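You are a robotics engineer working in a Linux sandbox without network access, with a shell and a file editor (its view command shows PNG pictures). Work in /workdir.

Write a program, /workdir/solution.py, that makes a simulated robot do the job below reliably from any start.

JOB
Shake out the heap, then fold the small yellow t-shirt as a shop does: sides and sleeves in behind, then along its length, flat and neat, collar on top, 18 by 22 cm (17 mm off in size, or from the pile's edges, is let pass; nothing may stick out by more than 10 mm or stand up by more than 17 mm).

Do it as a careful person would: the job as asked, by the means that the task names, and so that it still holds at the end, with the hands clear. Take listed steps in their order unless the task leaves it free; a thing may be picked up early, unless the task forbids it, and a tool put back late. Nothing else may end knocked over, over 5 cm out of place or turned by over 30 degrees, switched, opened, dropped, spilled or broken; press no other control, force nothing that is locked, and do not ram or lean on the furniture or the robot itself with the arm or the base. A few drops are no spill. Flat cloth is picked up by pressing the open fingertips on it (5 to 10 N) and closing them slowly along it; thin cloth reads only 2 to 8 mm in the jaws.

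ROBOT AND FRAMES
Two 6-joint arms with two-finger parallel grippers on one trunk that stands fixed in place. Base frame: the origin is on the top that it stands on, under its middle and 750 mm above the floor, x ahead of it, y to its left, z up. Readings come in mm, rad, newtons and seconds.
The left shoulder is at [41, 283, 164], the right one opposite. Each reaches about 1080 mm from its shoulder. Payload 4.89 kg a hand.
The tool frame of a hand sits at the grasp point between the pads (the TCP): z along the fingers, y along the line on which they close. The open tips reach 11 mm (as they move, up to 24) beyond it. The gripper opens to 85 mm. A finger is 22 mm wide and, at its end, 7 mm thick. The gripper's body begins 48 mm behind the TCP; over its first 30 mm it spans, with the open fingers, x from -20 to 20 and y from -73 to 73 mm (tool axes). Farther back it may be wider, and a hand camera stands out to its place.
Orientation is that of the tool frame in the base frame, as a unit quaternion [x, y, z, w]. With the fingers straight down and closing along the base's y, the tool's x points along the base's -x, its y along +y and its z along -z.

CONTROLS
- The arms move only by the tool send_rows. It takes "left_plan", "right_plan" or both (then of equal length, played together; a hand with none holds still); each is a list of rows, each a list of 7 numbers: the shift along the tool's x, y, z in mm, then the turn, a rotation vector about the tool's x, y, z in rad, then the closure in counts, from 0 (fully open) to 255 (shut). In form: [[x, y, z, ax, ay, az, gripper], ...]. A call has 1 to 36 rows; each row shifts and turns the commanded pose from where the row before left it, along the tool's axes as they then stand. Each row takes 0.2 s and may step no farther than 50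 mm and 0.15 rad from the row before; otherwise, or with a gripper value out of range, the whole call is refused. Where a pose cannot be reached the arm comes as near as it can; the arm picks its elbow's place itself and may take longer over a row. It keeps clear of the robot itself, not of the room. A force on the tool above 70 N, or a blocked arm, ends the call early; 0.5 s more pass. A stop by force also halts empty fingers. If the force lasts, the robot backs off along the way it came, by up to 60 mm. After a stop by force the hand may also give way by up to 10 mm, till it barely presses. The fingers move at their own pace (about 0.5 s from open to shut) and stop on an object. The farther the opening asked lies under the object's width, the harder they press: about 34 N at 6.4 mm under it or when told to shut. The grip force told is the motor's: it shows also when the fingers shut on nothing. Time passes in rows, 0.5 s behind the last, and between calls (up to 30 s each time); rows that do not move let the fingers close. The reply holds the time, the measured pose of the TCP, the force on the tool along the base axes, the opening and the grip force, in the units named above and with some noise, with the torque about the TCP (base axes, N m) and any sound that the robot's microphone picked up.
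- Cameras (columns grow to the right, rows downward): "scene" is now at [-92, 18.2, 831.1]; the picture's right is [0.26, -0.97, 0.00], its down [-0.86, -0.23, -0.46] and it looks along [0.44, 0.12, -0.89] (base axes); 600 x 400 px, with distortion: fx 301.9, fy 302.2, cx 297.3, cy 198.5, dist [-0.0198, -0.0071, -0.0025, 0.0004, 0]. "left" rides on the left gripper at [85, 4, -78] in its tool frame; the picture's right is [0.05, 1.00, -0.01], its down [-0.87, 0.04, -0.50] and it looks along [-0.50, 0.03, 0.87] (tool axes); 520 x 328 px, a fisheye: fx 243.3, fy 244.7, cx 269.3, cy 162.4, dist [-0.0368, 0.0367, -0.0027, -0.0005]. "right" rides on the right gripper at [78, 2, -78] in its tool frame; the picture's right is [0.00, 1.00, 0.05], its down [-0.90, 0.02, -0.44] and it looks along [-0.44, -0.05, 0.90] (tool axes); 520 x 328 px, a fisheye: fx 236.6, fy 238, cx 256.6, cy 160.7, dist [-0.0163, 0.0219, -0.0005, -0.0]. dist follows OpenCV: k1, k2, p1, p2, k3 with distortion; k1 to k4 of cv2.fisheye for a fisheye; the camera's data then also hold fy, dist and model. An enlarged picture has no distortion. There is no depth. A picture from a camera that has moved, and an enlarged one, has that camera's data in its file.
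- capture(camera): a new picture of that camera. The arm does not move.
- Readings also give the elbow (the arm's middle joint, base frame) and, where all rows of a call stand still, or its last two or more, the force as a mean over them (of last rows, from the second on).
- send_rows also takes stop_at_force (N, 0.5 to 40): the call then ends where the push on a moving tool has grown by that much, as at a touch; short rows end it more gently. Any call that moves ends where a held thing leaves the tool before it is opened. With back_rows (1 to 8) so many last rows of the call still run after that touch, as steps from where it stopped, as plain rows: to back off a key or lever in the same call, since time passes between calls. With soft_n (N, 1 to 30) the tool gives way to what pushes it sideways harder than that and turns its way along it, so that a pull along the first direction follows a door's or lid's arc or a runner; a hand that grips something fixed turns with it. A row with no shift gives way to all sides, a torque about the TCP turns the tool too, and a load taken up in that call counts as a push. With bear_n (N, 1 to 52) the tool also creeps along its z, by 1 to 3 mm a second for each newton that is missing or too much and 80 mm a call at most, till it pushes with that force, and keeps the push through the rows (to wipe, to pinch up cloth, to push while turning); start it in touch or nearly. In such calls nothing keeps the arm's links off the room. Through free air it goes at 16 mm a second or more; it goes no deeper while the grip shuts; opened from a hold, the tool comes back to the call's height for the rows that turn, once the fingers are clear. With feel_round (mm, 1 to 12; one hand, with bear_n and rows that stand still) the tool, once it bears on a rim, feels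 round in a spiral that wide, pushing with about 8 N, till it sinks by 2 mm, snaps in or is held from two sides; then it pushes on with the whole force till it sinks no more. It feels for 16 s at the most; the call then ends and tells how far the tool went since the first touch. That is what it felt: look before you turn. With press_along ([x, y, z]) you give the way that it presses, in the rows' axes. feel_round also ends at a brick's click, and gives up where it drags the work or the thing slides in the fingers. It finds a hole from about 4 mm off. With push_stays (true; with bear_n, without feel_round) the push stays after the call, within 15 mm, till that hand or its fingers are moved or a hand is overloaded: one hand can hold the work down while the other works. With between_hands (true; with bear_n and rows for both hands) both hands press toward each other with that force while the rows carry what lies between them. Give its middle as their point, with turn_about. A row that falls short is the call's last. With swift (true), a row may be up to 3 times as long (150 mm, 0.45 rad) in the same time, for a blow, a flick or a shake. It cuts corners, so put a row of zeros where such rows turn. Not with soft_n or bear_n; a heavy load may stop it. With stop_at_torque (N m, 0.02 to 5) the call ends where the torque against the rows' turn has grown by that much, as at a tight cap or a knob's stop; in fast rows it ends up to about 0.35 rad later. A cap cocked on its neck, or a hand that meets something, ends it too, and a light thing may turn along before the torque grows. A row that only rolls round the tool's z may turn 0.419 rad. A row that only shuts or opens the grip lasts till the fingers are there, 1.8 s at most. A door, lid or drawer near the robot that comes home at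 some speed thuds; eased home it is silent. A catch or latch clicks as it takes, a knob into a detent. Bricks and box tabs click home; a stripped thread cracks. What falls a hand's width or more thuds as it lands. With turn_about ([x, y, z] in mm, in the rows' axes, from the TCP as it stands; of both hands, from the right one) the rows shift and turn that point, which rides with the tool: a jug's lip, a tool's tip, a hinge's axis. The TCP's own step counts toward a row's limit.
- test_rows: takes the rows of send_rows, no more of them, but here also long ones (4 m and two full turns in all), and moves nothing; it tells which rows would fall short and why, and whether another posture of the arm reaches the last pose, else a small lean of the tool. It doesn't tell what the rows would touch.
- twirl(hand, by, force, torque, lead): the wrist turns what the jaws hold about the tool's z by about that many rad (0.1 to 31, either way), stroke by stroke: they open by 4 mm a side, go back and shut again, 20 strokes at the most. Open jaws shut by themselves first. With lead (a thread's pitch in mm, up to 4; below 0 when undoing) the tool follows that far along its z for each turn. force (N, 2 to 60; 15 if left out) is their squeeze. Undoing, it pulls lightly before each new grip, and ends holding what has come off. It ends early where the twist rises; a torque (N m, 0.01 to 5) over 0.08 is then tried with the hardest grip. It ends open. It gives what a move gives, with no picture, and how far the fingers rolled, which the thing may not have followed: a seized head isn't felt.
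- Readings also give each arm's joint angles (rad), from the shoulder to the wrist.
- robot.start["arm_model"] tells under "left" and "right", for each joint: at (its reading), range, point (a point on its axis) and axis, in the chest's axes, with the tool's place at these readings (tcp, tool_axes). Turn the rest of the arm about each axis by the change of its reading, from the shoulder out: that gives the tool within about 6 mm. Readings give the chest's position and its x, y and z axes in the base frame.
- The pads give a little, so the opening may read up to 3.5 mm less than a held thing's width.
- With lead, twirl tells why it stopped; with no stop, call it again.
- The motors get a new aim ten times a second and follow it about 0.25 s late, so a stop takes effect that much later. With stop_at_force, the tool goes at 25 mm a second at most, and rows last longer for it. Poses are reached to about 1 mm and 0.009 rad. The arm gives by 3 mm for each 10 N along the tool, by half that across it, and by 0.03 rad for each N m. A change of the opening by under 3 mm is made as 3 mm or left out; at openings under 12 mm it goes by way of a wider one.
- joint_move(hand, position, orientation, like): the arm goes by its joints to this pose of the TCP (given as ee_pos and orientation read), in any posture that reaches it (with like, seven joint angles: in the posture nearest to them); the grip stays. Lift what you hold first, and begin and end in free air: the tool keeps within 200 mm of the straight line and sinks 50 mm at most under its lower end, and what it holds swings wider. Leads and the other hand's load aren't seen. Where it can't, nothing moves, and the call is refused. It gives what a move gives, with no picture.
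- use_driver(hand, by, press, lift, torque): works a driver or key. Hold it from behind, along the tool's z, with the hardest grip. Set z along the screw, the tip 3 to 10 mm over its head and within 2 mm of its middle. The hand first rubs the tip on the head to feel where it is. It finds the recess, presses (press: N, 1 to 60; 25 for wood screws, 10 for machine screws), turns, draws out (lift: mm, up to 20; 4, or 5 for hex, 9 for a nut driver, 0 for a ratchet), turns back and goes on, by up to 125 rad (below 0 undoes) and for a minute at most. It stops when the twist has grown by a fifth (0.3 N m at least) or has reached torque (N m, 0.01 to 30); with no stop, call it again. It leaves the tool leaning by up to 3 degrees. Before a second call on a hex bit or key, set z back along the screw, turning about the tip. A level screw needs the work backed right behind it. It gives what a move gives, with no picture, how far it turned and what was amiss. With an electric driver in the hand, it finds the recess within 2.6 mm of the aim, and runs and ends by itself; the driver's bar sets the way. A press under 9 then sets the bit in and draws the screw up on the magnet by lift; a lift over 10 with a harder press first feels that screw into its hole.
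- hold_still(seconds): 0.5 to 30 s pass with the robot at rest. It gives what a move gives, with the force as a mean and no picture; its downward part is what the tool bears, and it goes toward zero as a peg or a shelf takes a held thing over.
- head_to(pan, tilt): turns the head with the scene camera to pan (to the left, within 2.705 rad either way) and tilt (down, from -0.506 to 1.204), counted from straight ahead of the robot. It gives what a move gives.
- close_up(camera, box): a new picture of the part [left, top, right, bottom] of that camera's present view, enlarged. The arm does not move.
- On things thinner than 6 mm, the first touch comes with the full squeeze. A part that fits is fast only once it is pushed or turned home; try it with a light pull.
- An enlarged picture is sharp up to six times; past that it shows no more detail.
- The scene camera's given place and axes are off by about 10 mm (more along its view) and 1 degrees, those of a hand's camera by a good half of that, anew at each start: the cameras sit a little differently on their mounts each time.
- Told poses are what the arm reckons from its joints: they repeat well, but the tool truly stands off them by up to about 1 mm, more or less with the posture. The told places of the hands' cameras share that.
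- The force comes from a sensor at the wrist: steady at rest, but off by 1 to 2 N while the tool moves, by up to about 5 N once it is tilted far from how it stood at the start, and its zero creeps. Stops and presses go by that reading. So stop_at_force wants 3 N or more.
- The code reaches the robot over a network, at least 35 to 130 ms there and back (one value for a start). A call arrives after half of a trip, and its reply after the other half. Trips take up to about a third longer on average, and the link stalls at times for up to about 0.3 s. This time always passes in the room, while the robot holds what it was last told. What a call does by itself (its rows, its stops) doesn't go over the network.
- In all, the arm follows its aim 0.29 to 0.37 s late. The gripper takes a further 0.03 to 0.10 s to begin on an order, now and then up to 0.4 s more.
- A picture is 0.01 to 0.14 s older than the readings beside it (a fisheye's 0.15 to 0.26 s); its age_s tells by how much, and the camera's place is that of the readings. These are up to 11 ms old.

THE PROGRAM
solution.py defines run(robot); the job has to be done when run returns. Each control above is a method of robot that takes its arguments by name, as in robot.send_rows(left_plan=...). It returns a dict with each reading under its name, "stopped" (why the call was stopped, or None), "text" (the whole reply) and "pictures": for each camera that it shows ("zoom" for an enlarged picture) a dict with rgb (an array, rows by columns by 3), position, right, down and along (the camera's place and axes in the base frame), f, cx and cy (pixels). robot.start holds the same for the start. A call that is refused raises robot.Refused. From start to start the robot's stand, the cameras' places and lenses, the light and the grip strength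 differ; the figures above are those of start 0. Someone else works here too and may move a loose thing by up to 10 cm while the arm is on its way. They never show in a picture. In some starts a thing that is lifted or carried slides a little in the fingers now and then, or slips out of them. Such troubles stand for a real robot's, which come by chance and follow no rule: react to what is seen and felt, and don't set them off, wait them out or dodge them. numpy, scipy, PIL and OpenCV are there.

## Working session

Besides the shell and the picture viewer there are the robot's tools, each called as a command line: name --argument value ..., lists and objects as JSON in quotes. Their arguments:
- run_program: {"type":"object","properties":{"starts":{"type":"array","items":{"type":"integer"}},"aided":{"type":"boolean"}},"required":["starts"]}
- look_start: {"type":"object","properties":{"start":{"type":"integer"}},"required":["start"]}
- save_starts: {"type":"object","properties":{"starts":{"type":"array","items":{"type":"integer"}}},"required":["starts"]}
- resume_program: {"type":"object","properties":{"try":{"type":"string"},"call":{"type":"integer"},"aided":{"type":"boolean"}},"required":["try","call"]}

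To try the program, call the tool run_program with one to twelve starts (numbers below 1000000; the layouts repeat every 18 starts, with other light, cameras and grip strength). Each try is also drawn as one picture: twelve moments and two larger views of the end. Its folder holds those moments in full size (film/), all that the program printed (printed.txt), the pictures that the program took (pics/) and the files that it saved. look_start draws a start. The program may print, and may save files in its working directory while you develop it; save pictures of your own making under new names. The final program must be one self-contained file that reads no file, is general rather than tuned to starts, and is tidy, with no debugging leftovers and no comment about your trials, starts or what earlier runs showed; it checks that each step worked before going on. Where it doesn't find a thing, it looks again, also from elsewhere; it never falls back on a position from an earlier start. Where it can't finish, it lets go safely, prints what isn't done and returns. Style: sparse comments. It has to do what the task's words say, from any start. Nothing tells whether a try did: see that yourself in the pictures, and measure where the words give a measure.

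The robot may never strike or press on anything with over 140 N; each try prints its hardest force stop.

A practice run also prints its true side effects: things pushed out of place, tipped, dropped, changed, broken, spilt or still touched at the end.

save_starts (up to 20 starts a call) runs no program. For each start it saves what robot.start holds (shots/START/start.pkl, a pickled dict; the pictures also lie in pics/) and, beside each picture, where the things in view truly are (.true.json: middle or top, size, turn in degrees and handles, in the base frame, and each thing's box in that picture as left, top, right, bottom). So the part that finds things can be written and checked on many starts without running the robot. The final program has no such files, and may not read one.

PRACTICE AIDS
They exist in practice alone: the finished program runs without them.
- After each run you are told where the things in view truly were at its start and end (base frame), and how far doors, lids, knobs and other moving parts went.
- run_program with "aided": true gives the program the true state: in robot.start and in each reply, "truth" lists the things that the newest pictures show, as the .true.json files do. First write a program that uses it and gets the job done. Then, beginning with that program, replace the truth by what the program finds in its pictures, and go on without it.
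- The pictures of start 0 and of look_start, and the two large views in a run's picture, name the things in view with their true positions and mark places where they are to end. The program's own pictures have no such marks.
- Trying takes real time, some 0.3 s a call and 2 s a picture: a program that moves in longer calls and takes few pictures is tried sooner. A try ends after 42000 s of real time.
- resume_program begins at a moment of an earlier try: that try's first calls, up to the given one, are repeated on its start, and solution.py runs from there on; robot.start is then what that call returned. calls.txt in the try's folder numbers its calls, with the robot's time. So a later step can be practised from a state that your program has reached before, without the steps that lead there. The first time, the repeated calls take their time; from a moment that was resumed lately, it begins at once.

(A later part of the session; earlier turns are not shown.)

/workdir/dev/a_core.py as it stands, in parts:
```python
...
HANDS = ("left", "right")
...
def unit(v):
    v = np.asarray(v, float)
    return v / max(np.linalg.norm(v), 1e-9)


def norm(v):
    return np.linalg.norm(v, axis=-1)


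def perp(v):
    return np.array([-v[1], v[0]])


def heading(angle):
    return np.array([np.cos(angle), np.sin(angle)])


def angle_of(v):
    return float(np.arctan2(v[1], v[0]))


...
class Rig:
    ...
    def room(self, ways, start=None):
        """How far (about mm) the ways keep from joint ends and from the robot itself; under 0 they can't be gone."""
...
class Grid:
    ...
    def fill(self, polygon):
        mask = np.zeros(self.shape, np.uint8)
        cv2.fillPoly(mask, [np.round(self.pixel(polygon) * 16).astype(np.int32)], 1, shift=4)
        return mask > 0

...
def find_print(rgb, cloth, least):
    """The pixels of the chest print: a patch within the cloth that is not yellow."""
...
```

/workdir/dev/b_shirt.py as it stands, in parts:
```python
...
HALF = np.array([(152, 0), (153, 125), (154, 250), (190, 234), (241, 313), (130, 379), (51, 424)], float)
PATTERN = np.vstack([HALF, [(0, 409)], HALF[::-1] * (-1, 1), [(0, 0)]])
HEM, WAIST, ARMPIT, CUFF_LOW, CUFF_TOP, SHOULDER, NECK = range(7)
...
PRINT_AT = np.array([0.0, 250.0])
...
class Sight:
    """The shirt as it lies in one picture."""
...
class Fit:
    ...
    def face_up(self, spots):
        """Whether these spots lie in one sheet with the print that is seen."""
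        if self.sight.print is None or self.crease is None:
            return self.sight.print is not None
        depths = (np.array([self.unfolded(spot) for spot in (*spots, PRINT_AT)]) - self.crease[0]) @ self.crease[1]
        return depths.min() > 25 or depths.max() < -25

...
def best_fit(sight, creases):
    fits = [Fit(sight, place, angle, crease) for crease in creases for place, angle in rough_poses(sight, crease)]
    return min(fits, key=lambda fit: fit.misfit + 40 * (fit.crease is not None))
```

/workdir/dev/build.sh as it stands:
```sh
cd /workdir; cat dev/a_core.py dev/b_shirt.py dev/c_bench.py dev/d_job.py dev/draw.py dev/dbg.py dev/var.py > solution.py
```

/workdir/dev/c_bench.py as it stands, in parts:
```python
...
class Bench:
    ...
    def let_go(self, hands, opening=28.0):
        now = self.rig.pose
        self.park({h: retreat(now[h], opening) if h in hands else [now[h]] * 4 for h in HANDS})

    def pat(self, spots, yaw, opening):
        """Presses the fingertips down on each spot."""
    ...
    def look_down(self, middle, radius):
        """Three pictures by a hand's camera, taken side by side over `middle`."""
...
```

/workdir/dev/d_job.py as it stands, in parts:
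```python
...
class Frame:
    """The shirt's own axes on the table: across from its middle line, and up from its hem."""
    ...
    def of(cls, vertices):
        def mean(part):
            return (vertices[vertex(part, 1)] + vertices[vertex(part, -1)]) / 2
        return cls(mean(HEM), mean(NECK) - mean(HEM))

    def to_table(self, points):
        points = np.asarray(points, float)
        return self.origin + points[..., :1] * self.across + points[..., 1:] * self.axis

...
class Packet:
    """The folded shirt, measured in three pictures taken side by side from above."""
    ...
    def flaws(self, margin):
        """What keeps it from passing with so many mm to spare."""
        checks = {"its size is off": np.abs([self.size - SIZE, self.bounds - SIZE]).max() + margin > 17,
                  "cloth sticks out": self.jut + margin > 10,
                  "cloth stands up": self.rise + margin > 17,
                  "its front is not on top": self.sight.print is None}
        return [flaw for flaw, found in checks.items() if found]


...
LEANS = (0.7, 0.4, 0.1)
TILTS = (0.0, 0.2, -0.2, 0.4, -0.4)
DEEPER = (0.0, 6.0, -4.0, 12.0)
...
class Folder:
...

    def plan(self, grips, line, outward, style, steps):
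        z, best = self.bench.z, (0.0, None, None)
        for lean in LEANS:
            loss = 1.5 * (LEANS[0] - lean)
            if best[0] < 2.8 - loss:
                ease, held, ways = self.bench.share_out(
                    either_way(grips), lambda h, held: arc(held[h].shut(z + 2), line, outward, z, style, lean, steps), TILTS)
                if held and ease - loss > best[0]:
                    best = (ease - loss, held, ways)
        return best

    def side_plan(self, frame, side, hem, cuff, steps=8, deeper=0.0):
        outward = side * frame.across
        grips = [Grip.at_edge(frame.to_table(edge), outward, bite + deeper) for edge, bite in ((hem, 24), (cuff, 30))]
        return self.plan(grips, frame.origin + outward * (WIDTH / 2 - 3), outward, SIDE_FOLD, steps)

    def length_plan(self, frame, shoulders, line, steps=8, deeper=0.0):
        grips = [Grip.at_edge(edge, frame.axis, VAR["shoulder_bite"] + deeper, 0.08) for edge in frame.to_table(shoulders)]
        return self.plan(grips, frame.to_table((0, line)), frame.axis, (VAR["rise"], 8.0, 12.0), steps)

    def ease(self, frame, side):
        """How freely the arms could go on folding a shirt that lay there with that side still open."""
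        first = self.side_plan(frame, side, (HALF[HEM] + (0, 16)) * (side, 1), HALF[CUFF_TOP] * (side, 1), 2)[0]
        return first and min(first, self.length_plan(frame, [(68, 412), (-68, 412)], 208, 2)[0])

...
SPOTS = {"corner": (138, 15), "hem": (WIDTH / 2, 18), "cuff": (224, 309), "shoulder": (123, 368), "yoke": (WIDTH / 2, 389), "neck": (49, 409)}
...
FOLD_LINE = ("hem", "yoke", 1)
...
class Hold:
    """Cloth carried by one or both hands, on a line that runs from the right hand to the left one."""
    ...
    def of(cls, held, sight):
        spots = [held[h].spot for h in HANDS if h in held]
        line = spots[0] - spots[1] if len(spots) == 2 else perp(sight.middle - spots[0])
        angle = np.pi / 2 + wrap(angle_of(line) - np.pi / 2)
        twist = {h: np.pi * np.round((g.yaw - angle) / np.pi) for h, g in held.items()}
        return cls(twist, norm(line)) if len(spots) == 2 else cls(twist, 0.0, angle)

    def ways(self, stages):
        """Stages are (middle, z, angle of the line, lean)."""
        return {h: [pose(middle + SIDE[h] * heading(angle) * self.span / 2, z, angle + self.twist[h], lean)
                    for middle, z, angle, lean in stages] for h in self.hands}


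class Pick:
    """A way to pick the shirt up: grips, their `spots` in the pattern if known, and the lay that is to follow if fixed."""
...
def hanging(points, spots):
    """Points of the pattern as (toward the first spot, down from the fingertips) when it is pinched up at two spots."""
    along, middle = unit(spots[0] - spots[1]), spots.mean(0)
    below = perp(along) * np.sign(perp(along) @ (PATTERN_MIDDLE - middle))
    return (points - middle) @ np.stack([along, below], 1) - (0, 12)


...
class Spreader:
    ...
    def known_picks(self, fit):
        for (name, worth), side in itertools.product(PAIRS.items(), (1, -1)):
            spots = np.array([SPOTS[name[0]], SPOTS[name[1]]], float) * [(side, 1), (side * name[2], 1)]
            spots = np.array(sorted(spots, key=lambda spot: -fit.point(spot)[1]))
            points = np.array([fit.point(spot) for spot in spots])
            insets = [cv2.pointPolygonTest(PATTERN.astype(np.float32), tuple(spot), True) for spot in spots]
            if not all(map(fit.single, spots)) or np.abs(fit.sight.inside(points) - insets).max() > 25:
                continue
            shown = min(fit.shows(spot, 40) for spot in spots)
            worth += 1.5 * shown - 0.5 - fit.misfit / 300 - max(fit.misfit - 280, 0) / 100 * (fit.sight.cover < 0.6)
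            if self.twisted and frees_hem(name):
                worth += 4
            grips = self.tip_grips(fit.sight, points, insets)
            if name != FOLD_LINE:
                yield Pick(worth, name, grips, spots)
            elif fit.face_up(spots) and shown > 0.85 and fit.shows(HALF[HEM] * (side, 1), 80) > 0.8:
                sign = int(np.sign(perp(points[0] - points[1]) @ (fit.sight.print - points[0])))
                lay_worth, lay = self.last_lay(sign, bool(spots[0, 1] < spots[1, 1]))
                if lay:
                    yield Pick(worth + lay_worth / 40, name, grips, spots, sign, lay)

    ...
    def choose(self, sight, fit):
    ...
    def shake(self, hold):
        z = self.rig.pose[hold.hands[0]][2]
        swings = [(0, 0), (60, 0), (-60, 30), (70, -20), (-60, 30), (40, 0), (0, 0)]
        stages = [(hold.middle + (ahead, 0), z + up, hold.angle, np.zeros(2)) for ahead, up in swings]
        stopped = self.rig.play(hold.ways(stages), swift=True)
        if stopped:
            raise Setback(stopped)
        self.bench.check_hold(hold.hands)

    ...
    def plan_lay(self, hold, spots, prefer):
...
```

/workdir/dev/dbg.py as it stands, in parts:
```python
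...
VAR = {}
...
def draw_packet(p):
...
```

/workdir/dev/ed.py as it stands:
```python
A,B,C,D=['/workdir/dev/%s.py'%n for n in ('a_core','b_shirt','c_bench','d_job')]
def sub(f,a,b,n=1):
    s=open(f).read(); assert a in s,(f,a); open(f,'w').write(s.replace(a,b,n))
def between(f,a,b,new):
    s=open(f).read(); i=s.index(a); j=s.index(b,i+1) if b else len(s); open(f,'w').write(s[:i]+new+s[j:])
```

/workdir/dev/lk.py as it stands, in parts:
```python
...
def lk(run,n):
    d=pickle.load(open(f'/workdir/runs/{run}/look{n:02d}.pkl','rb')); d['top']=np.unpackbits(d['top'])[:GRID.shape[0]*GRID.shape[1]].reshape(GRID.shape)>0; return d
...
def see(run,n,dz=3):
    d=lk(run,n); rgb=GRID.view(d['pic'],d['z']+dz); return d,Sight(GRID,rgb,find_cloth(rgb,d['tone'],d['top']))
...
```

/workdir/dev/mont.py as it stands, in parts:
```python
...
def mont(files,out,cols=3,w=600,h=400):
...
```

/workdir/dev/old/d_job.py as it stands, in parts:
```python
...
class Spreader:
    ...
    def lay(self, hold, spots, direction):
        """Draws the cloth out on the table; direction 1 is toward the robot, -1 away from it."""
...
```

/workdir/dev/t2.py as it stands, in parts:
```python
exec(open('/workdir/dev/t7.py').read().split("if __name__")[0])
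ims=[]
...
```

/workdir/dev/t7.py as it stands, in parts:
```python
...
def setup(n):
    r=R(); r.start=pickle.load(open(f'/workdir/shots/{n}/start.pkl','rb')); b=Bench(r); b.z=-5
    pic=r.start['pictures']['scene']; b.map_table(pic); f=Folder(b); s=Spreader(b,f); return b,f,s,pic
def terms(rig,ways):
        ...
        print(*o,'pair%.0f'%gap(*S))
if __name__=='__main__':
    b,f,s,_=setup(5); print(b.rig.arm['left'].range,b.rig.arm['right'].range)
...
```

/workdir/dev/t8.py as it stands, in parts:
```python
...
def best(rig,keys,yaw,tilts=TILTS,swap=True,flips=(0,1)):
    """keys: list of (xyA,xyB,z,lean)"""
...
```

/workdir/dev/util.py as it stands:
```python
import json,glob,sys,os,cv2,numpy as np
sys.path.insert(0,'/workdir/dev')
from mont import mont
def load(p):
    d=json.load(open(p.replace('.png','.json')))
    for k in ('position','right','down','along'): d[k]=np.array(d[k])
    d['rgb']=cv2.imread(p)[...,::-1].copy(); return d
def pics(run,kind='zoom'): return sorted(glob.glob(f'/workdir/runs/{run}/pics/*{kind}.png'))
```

View /workdir/m1.png

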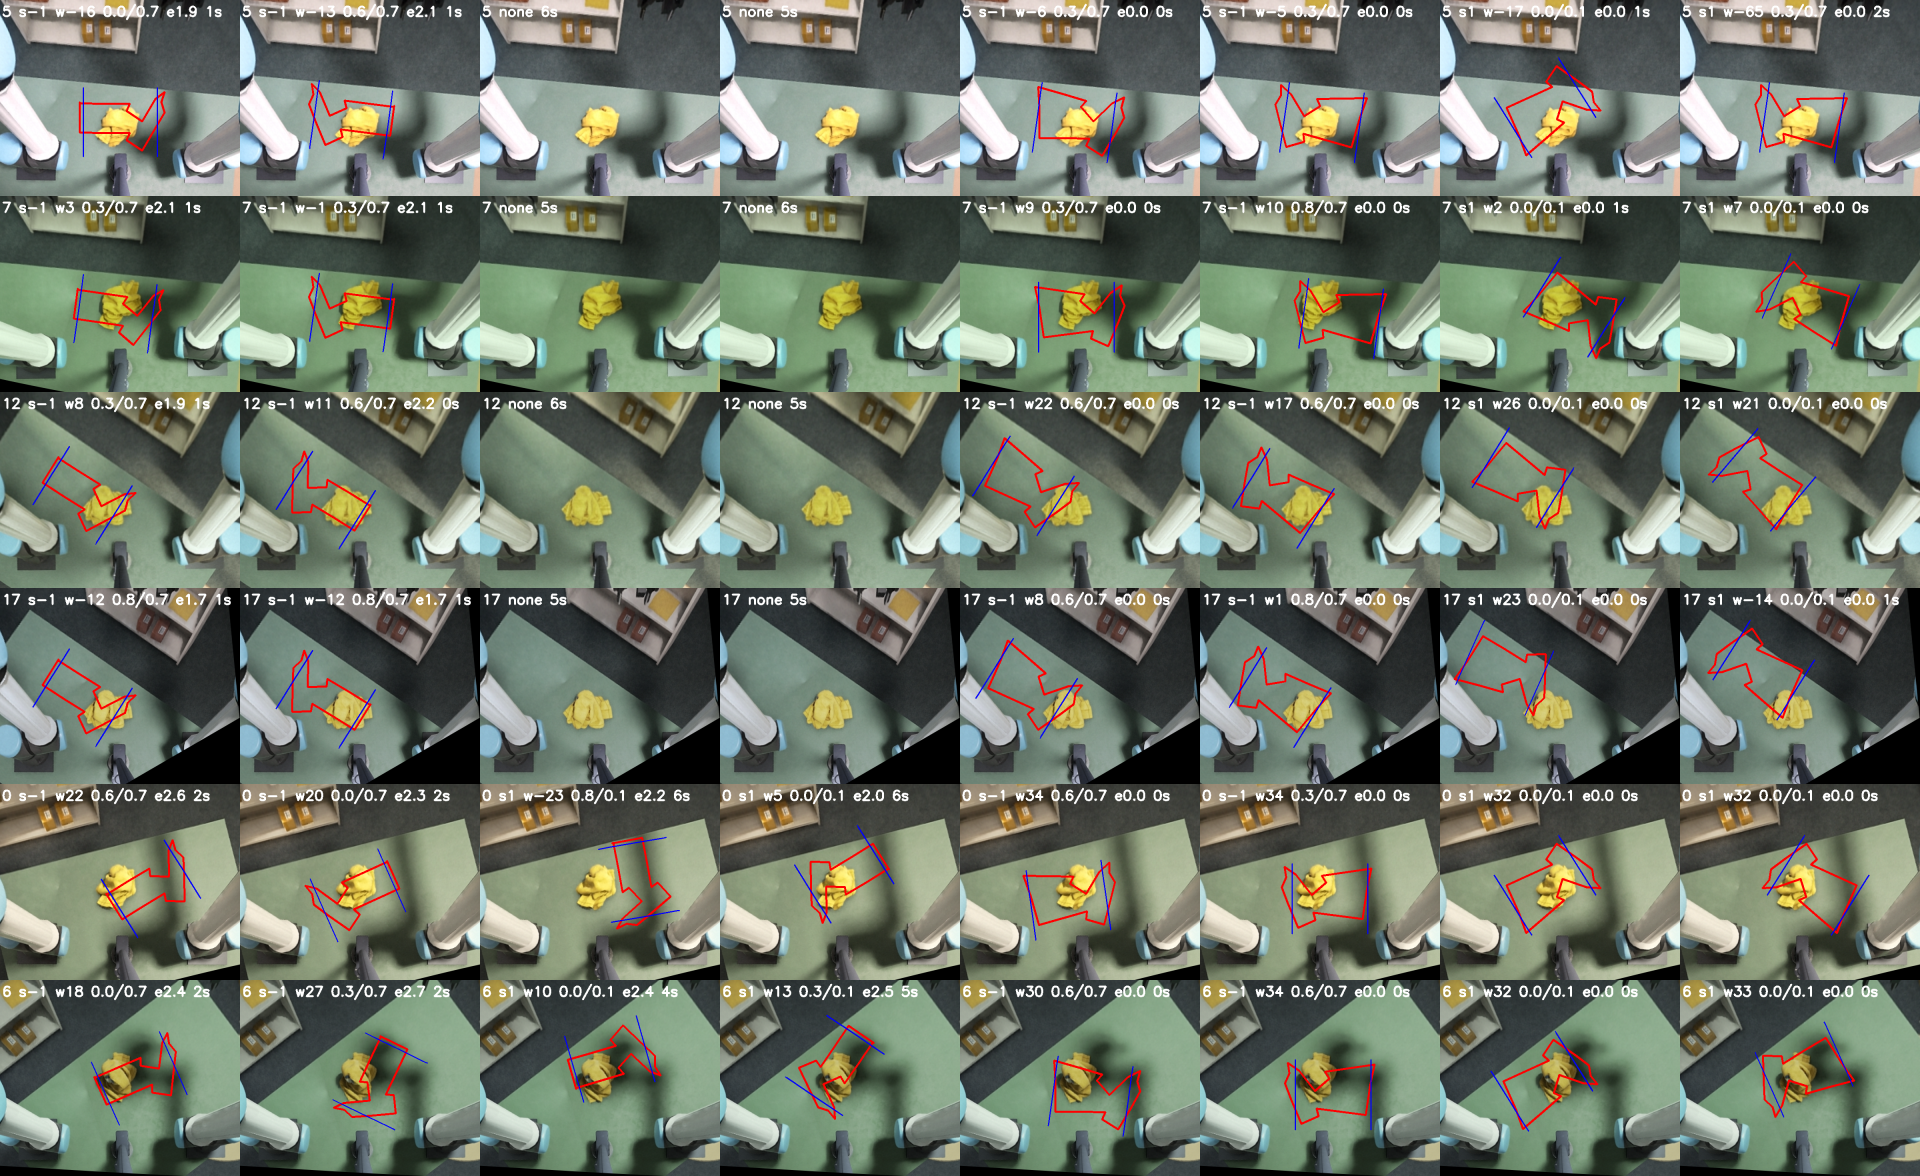

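```bash
cd /workdir && cat > /tmp/e.py <<'EOF'
exec(open('/workdir/dev/ed.py').read())
sub(D,'''            if name != FOLD_LINE:
                yield Pick(worth, name, grips, spots)
''','''            sign = 1 if perp(points[0] - points[1]) @ (fit.sight.middle - points[0]) > 0 else -1
            if name != FOLD_LINE:
                lays_outward = fit.face_up(spots) == (sign > 0)
                yield Pick(worth + 0.4 * lays_outward, name, grips, spots)
''')
sub(D,"sign = int(np.sign(perp(points[0] - points[1]) @ (fit.sight.print - points[0])))","sign = 1 if perp(points[0] - points[1]) @ (fit.sight.print - points[0]) > 0 else -1")
EOF
python /tmp/e.py && sh dev/build.sh && cat > dev/t12.py <<'EOF'
exec(open('/workdir/dev/t7.py').read().split("if __name__")[0])
def synth(b,P,mark=None):
    m=b.grid.fill(P)&b.top; rgb=np.zeros(m.shape+(3,),np.uint8); rgb[:]=(120,170,140); rgb[m]=(230,200,60)
    if mark is not None: rgb[norm(b.grid.xy-mark)<20]=(60,80,150)
    return Sight(b.grid,rgb,m)
def parkroom(b,W):
    rec=[]; go=b.rig.go; b.rig.pose={h:W[h][-1] for h in W}; b.rig.go=lambda ways,*a,**k:rec.append(b.rig.room(ways)); b.let_go(HANDS); b.rig.go=go; b.rig.pose=dict(b.rest); return rec[0]
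rng=np.random.default_rng(int(os.environ.get('SEED',0)))
for n in map(int,sys.argv[1:]):
    b,f,s,pic=setup(n); b.rig.pose=dict(b.rest); o=[]
    for sign in (-1,1):
      for flip in (1,-1):
        spots=np.array([SPOTS['corner'],SPOTS['yoke']],float)[::flip]; span=norm(spots[0]-spots[1])
        hold=Hold({'left':-np.pi,'right':0},span); s.history=[]
        st=s.plan_lay(hold,spots,sign); worth,end,angle,travel,lean,_,_=VAR['planned']
        end=end+rng.normal(0,10,2); angle+=rng.normal(0,.03); travel=np.sign(travel@perp(heading(angle)))*perp(heading(angle))
        put=lambda P:end+hanging(P,spots)@np.array([heading(angle),-travel])
        sg=synth(b,put(PATTERN),put(PRINT_AT)); pick,held=s.choose(sg,best_fit(sg,[None]))
        t='p%.0f %s%d'%(parkroom(b,hold.ways(st)),pick.name[0],pick.sign)
        if pick.lay:
            hold=Hold.of(held,sg); end,_,angle,_=pick.lay[-1]; end=end+rng.normal(0,8,2); angle+=rng.normal(0,.02); travel=pick.sign*perp(heading(angle)); spots=pick.spots
            fr=Frame.of(put(PATTERN)); side=-np.sign(travel@fr.across)
            a=f.side_plan(fr, side, (HALF[HEM] + (0, 16)) * (side, 1), HALF[CUFF_TOP] * (side, 1)); c=f.length_plan(fr, [(68, 412), (-68, 412)], 208)
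            t+=' p%.0f s%.1f p%.0f L%.1f p%.0f'%(parkroom(b,hold.ways(pick.lay)),a[0],parkroom(b,a[2]) if a[1] else -99,c[0],parkroom(b,c[2]) if c[1] else -99)
            rec=[]; go=b.rig.go; b.rig.go=lambda ways,*a,**k:None
            try: b.pat(fr.to_table([(x*(-1)**i,y) for i,y in enumerate(np.linspace(42,200,5)) for x in (-44,44)]),angle_of(fr.axis),37)
            except Setback: t+=' NOPAT'
            try: b.look_down(fr.to_table((0,110)),170)
            except Setback: t+=' NOLOOK'
            except AttributeError: pass
            b.rig.go=go
        o.append(t)
    print(n,' | '.join(o),flush=True)
EOF
(python dev/t12.py 0 1 2 3 4 5 6 7 8 > /tmp/a.txt 2>&1 &  python dev/t12.py 9 10 11 12 13 14 15 16 17 > /tmp/b.txt 2>&1; wait; cat /tmp/a.txt /tmp/b.txt)
```

```text
Traceback (most recent call last):
  File "/workdir/dev/t12.py", line 18, in <module>
    sg=synth(b,put(PATTERN),put(PRINT_AT)); pick,held=s.choose(sg,best_fit(sg,[None]))
                                                      ~~~~~~~~^^^^^^^^^^^^^^^^^^^^^^^^
  File "<string>", line 1334, in choose
  File "<string>", line 1327, in blind_picks
TypeError: 'NoneType' object is not subscriptable
Traceback (most recent call last):
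  File "/workdir/dev/t12.py", line 18, in <module>
    sg=synth(b,put(PATTERN),put(PRINT_AT)); pick,held=s.choose(sg,best_fit(sg,[None]))
                                                      ~~~~~~~~^^^^^^^^^^^^^^^^^^^^^^^^
  File "<string>", line 1334, in choose
  File "<string>", line 1327, in blind_picks
TypeError: 'NoneType' object is not subscriptable
```

```bash
cd /workdir && sed -i "s/b.map_table(pic); f=Folder/b.map_table(pic); b.camera=pic; f=Folder/" dev/t7.py && export OPENBLAS_NUM_THREADS=1 && (python dev/t12.py 0 1 2 3 4 5 6 7 8 > /tmp/a.txt 2>&1 &  python dev/t12.py 9 10 11 12 13 14 15 16 17 > /tmp/b.txt 2>&1; wait; cat /tmp/a.txt /tmp/b.txt)
```

```text
0 p148 hem-1 p134 s2.6 p120 L2.7 p23 | p148 hem-1 p149 s2.2 p86 L2.2 p74 | p24 hem-1 p134 s2.4 p120 L2.8 p20 | p13 hem-1 p149 s2.9 p148 L2.2 p85
1 p124 hem-1 p128 s2.4 p131 L1.9 p29 | p128 hem-1 p133 s2.6 p121 L2.6 p19 | p5 hem-1 p128 s2.9 p121 L1.9 p64 | p24 hem-1 p134 s2.2 p122 L2.3 p19
2 p148 hem-1 p104 s2.8 p121 L2.5 p29 | p148 hem-1 p149 s2.9 p147 L2.2 p30 | p9 hem-1 p104 s2.9 p112 L2.5 p29 | p13 hem-1 p149 s2.8 p137 L2.2 p23
3 p148 hem-1 p148 s2.7 p139 L2.2 p35 | p149 hem-1 p148 s2.9 p149 L2.4 p11 | p13 hem-1 p148 s2.8 p138 L2.2 p36 | p13 hem-1 p148 s2.9 p148 L2.2 p5
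4 p149 hem-1 p148 s2.6 p85 L2.2 p11 | p149 hem-1 p121 s2.7 p109 L2.5 p29 | p13 hem-1 p148 s2.6 p84 L2.4 p17 | p8 hem-1 p122 s2.9 p111 L2.5 p29
5 p148 hem-1 p149 s2.8 p138 L1.8 p13 | p149 hem-1 p149 s2.8 p142 L2.1 p19 | p23 hem-1 p149 s2.8 p138 L1.8 p20 | p149 hem-1 p149 s2.8 p142 L2.1 p19
6 p148 hem-1 p147 s2.8 p131 L2.3 p15 | p149 hem-1 p29 s2.9 p86 L2.6 p20 | p13 hem-1 p148 s2.8 p134 L2.4 p17 | p14 hem-1 p29 s2.9 p89 L2.4 p12
7 p149 hem-1 p148 s2.7 p141 L1.9 p15 | p148 hem-1 p148 s2.8 p142 L2.1 p19 | p13 hem-1 p148 s2.7 p138 L2.1 p34 | p7 hem-1 p148 s2.8 p142 L2.1 p19
8 p149 hem-1 p149 s2.6 p84 L1.9 p7 | p149 hem-1 p104 s2.9 p110 L2.5 p29 | p24 hem-1 p149 s2.6 p84 L2.5 p15 | p14 hem-1 p104 s2.9 p112 L2.5 p29
9 p148 hem-1 p148 s2.9 p149 L2.2 p33 | p149 hem-1 p149 s2.2 p86 L2.2 p74 | p14 hem-1 p148 s2.8 p142 L2.2 p39 | p13 hem-1 p149 s2.9 p148 L2.2 p85
10 p127 hem-1 p123 s1.9 p81 L2.0 p29 | p129 hem-1 p134 s2.6 p121 L2.6 p19 | p12 hem-1 p123 s2.7 p117 L1.9 p29 | p6 hem-1 p133 s2.2 p122 L2.3 p19
11 p103 hem-1 p104 s2.8 p121 L2.5 p29 | p119 hem-1 p138 s2.8 p127 L2.6 p20 | p13 hem-1 p103 s2.9 p112 L2.5 p29 | p27 hem-1 p138 s2.5 p127 L2.3 p25
12 p121 hem-1 p130 s2.5 p81 L1.9 p64 | p130 hem-1 p131 s2.3 p116 L2.3 p38 | p8 hem-1 p130 s2.8 p124 L1.9 p54 | p7 hem-1 p131 s1.8 p119 L2.8 p21
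13 p128 hem-1 p129 s2.1 p81 L1.9 p64 | p130 hem-1 p131 s2.2 p120 L2.8 p22 | p21 hem-1 p130 s2.5 p81 L1.9 p62 | p6 hem-1 p131 s2.6 p120 L2.0 p16
14 p104 hem-1 p104 s2.8 p112 L2.5 p29 | p130 hem-1 p44 s2.9 p75 L2.2 p20 | p12 hem-1 p104 s2.9 p114 L2.5 p29 | p27 hem-1 p44 s2.9 p87 L2.4 p27
15 p124 hem-1 p123 s2.4 p81 L2.0 p29 | p123 hem-1 p124 s2.8 p107 L2.4 p23 | p10 hem-1 p123 s0.0 p-99 L2.0 p29 | p15 hem-1 p124 s2.8 p107 L2.4 p23
16 p128 hem-1 p130 s2.1 p81 L1.9 p48 | p130 hem-1 p131 s2.6 p121 L2.4 p20 | p18 hem-1 p129 s2.6 p81 L1.9 p64 | p6 hem-1 p131 s2.6 p118 L2.8 p26
17 p121 hem-1 p128 s2.2 p81 L1.9 p64 | p127 hem-1 p130 s0.0 p-99 L2.4 p13 | p6 hem-1 p128 s0.0 p-99 L1.9 p64 | p22 hem-1 p130 s1.7 p118 L2.5 p15
```

```bash
cd /workdir && cat > /tmp/e.py <<'EOF'
exec(open('/workdir/dev/ed.py').read())
sub(D,"TILTS = (0.0, 0.2, -0.2, 0.4, -0.4)","TILTS = (0.0, 0.2, -0.2, 0.4, -0.4, 0.6, -0.6)")
sub(D,'''    def plan(self, grips, line, outward, style, steps):
''','''    def plan(self, grips, line, outward, style, ahead):
        """A plan made `ahead` is coarser, and keeps the steepest tilts in reserve."""
        steps, tilts = (2, TILTS[:5]) if ahead else (8, TILTS)
''')
sub(D,"style, lean, steps), TILTS)","style, lean, steps), tilts)")
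sub(D,"if held and ease - loss > best[0]:\n                    best = (ease - loss, held, ways)","if held and max(ease - loss, 0.01) > best[0]:\n                    best = (max(ease - loss, 0.01), held, ways)")
sub(D,"steps=8, deeper=0.0","deeper=0.0, ahead=False",2)
sub(D,"SIDE_FOLD, steps)","SIDE_FOLD, ahead)")
sub(D,"12.0), steps)","12.0), ahead)")
sub(D,"(side, 1), 2)[0]","(side, 1), ahead=True)[0]")
sub(D,"208, 2)[0]","208, ahead=True)[0]")
EOF
python /tmp/e.py && sh dev/build.sh && export OPENBLAS_NUM_THREADS=1 && python dev/t12.py 15 17; python dev/fake.py 0 2>&1 | cut -c1-200 | tail -50; cat > dev/rel4.py <<'EOF'
exec(open('/workdir/dev/lk.py').read())
ims=[]
for a in sys.argv[1:]:
    r,n=a.split(':'); d=pickle.load(open(f'/workdir/runs/{r}/relief{int(n):02d}.pkl','rb'))
    k=d.get('look') or len(glob.glob(f'/workdir/runs/{r}/look*.pkl'))-(n=='2'); _,s=see(r,k,12)
    p=Packet(d['pics'],s,np.array([1.,0]),d['z']); p=Packet(d['pics'],s,unit(p.sight.print-p.sight.middle),d['z'])
    im,t=draw_packet(p); print(a,t,p.flaws(0),len(p.peaks)); ims.append(im)
mont(ims,'/workdir/m1.png',3,640,358)
EOF
python dev/rel4.py 012_start{6,9,11,14}:{2,3}
```

```text
15 p124 hem-1 p123 s2.2 p81 L2.0 p29 | p123 hem-1 p124 s2.6 p110 L2.4 p20 | p10 hem-1 p123 s1.9 p81 L2.0 p29 | p15 hem-1 p124 s2.8 p111 L2.3 p41
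17 p121 hem-1 p128 s0.0 p-99 L1.9 p64 | p127 hem-1 p130 s2.4 p117 L2.4 p12 | p6 hem-1 p128 s2.2 p123 L1.9 p64 | p22 hem-1 p130 s1.5 p118 L2.4 p13
[  0.0|   0] variant {'shoulder_bite': 22, 'rise': 0.75, 'snap': 0, 'extra': 22, 'press': 9.0}
[  3.6|   0] tip left [171.7, 150.3, 140.0] [7.9, -1.0] 0.32
[  3.6|   0] tip right [171.7, -150.3, 140.0] [-6.1, 12.8] 0.39
[  5.9|   0] tip left [431.7, 208.3, 45.0] [-1.9, -8.6] 0.22
[  5.9|   0] tip right [507.5, -265.2, 45.0] [-3.5, -17.0] 0.23
[ 21.7|   0] tip left [138.3, 150.4, 140.0] [9.9, -15.8] 0.34
[ 21.7|   0] tip right [138.3, -150.2, 140.0] [-8.0, -2.0] 0.33
[ 24.0|   0] tip left [412.8, 265.2, 45.0] [0.4, -9.8] 0.22
[ 24.0|   0] tip right [469.6, -265.1, 45.0] [-2.5, 15.4] 0.22
[ 39.6|   0] tip left [171.7, 116.9, 140.0] [12.6, 23.9] 0.36
[ 39.6|   0] tip right [171.7, -116.9, 140.0] [-20.8, -19.2] 0.31
[ 41.9|   1] tip left [393.9, 227.2, 45.0] [10.1, -18.2] 0.24
[ 41.9|   1] tip right [507.5, -227.3, 45.0] [-18.0, -10.0] 0.26
[ 55.6|   1] survey [-3.7000000000000064, -3.6999999999999993, -3.7000000000000064, -3.7000000000000064, -3.7000000000000064, -3.7000000000000064] [0.0, 0.0, 0.0, 0.0, 0.0, 0.0] []
[ 55.6|   1] look 0 0.22 None
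[ 55.6|   1] holds 0.1 tip; 0.1 tip; 0.1 tip; 0.1 tip; 0.1 tip;
[ 55.6|   1] ACT 1 tip [264.0, 100.0]
[ 57.5|   1] astray 0.0
[ 60.9|   1] down l [260.7, 103.7, 21.8] F[0.4, 0.0, 0.3] w40 r [420.0, -430.0, 364.0] F[0.1, 0.0, -0.2] w36 
[ 63.2|   1] pinched l [264.0, 100.0, 21.8] F[0.4, 0.0, 0.3] w4 r [420.0, -430.0, 364.0] F[0.1, 0.0, -0.2] w36 
[ 66.5|   1] Traceback (most recent call last):
  File "<string>", line 1628, in run
  File "<string>", line 1539, in run
  File "<string>", line 1365, in step
  File "<string>", line 1405, in shake
AttributeError: 'Hold' object has no attribute 'middle'

[ 66.5|   1] fail l [310.0, 0.0, 525.3] F[0.4, 0.0, 0.3] w4 r [420.0, -430.0, 364.0] F[0.1, 0.0, -0.2] w36 

012_start6:2 186x216 (190x227) jut 7 rise 21 ['cloth stands up'] 7Traceback (most recent call last):
  File "/workdir/dev/rel4.py", line 6, in <module>
    p=Packet(d['pics'],s,np.array([1.,0]),d['z']); p=Packet(d['pics'],s,unit(p.sight.print-p.sight.middle),d['z'])
                                                                             ~~~~~~~~~~~~~^~~~~~~~~~~~~~~
TypeError: unsupported operand type(s) for -: 'NoneType' and 'float'
```

View /workdir/m1.png

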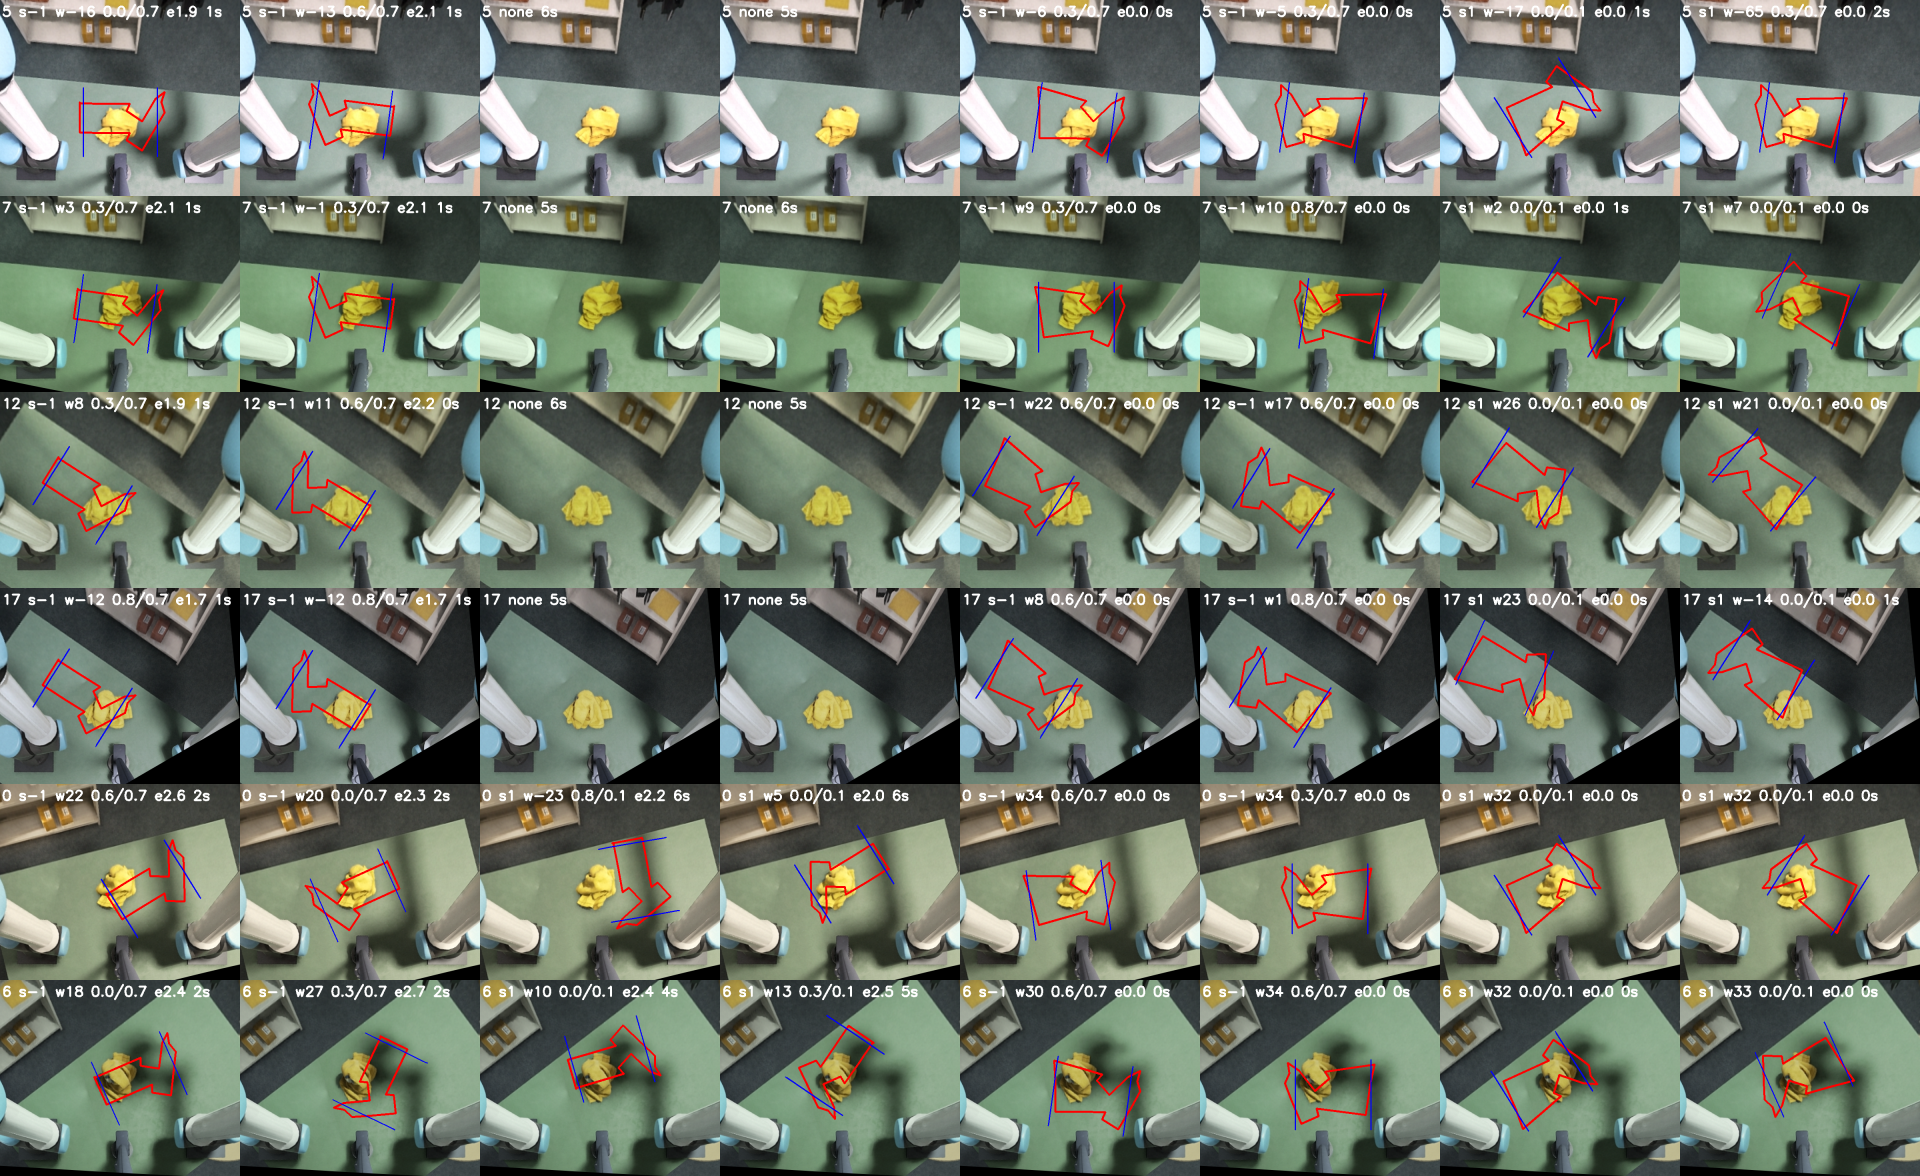

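```bash
cd /workdir && cat > /tmp/e.py <<'EOF'
exec(open('/workdir/dev/ed.py').read())
sub(D,"stages = [(hold.middle + (ahead, 0)","stages = [(self.hang_place + (ahead, 0)")
sub(D,"HALF[CUFF_TOP] * (side, 1), ahead=True","(HALF[CUFF_TOP] + (18, 0)) * (side, 1), ahead=True")
sub(D,'''self.sight.print is None}''','''not find_print(self.sight.rgb[::2, ::2], self.sight.mask[::2, ::2], 0).any()}''')
EOF
python /tmp/e.py && sh dev/build.sh && export OPENBLAS_NUM_THREADS=1 && (SEED=1 python dev/t12.py 5 15 17 17 17 &  python dev/fake.py 0 2>&1 | cut -c1-200 | grep -v "down\|pinched\|tip \|astray"| tail -40; wait); sed -i "s/p=Packet(d\['pics'\],s,unit(p.sight.print-p.sight.middle),d\['z'\])/p=Packet(d['pics'],s,unit(p.sight.grid.xy[::2,::2][find_print(p.sight.rgb[::2,::2],p.sight.mask[::2,::2],0)].mean(0)-p.sight.middle),d['z'])/" dev/rel4.py; python dev/rel4.py 012_start{6,9,11,14}:{2,3}
```

```text
[  0.0|   0] variant {'shoulder_bite': 22, 'rise': 0.75, 'snap': 0, 'extra': 22, 'press': 9.0}
[ 55.6|   1] survey [-3.7000000000000064, -3.6999999999999993, -3.7000000000000064, -3.7000000000000064, -3.7000000000000064, -3.7000000000000064] [0.0, 0.0, 0.0, 0.0, 0.0, 0.0] []
[ 55.6|   1] look 0 0.22 None
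[ 55.6|   1] holds 0.1 tip; 0.1 tip; 0.1 tip; 0.1 tip; 0.1 tip;
[ 68.6|   1] Traceback (most recent call last):
  File "<string>", line 1628, in run
  File "<string>", line 1539, in run
  File "<string>", line 1372, in step
  File "<string>", line 1476, in plan_lay
  File "<string>", line 1463, in lay_stages
  File "<string>", line 1463, in <genexpr>
  File "<string>", line 1461, in fits
  File "<string>", line 193, in room
KeyError: 'right'

[ 68.6|   1] fail l [310.0, 0.0, 525.3] F[0.4, 0.0, 0.3] w4 r [420.0, -430.0, 364.0] F[0.1, 0.0, -0.2] w36 

5 p148 hem-1 p149 s2.8 p138 L1.7 p20 | p149 hem-1 p149 s2.8 p142 L2.1 p19 | p23 hem-1 p149 s2.8 p138 L1.9 p14 | p149 hem-1 p149 s2.8 p142 L2.1 p19
15 p124 hem-1 p132 s2.7 p122 L1.9 p64 | p123 hem-1 p124 s2.8 p111 L2.4 p18 | p10 hem-1 p132 s2.9 p122 L1.9 p64 | p15 hem-1 p124 s2.8 p109 L2.5 p21
17 p121 hem-1 p135 s2.7 p137 L1.9 p64 | p127 hem-1 p148 s2.8 p130 L2.1 p21 | p6 hem-1 p135 s2.8 p138 L1.9 p64 | p22 hem-1 p148 s2.6 p86 L2.1 p28
17 p121 hem-1 p135 s2.8 p137 L1.9 p64 | p127 hem-1 p148 s2.8 p127 L2.1 p23 | p6 hem-1 p135 s2.8 p139 L1.9 p64 | p22 hem-1 p148 s2.6 p86 L2.1 p30
17 p121 hem-1 p136 s2.8 p141 L1.9 p64 | p127 hem-1 p148 s2.7 p130 L2.1 p27 | p6 hem-1 p135 s2.8 p140 L1.9 p64 | p22 hem-1 p148 s2.8 p136 L2.1 p19
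012_start6:2 186x216 (190x227) jut 7 rise 21 ['cloth stands up'] 7
012_start6:3 186x219 (191x229) jut 8 rise 12 [] 6
012_start9:2 188x216 (193x220) jut 4 rise 14 [] 6
012_start9:3 185x214 (192x220) jut 5 rise 16 [] 6
012_start11:2 197x214 (203x220) jut 4 rise 19 ['its size is off', 'cloth stands up'] 6
012_start11:3 196x215 (203x224) jut 6 rise 22 ['its size is off', 'cloth stands up'] 6
012_start14:2 192x207 (198x218) jut 9 rise 18 ['its size is off', 'cloth stands up'] 5
012_start14:3 191x208 (197x218) jut 8 rise 18 ['cloth stands up'] 6
```

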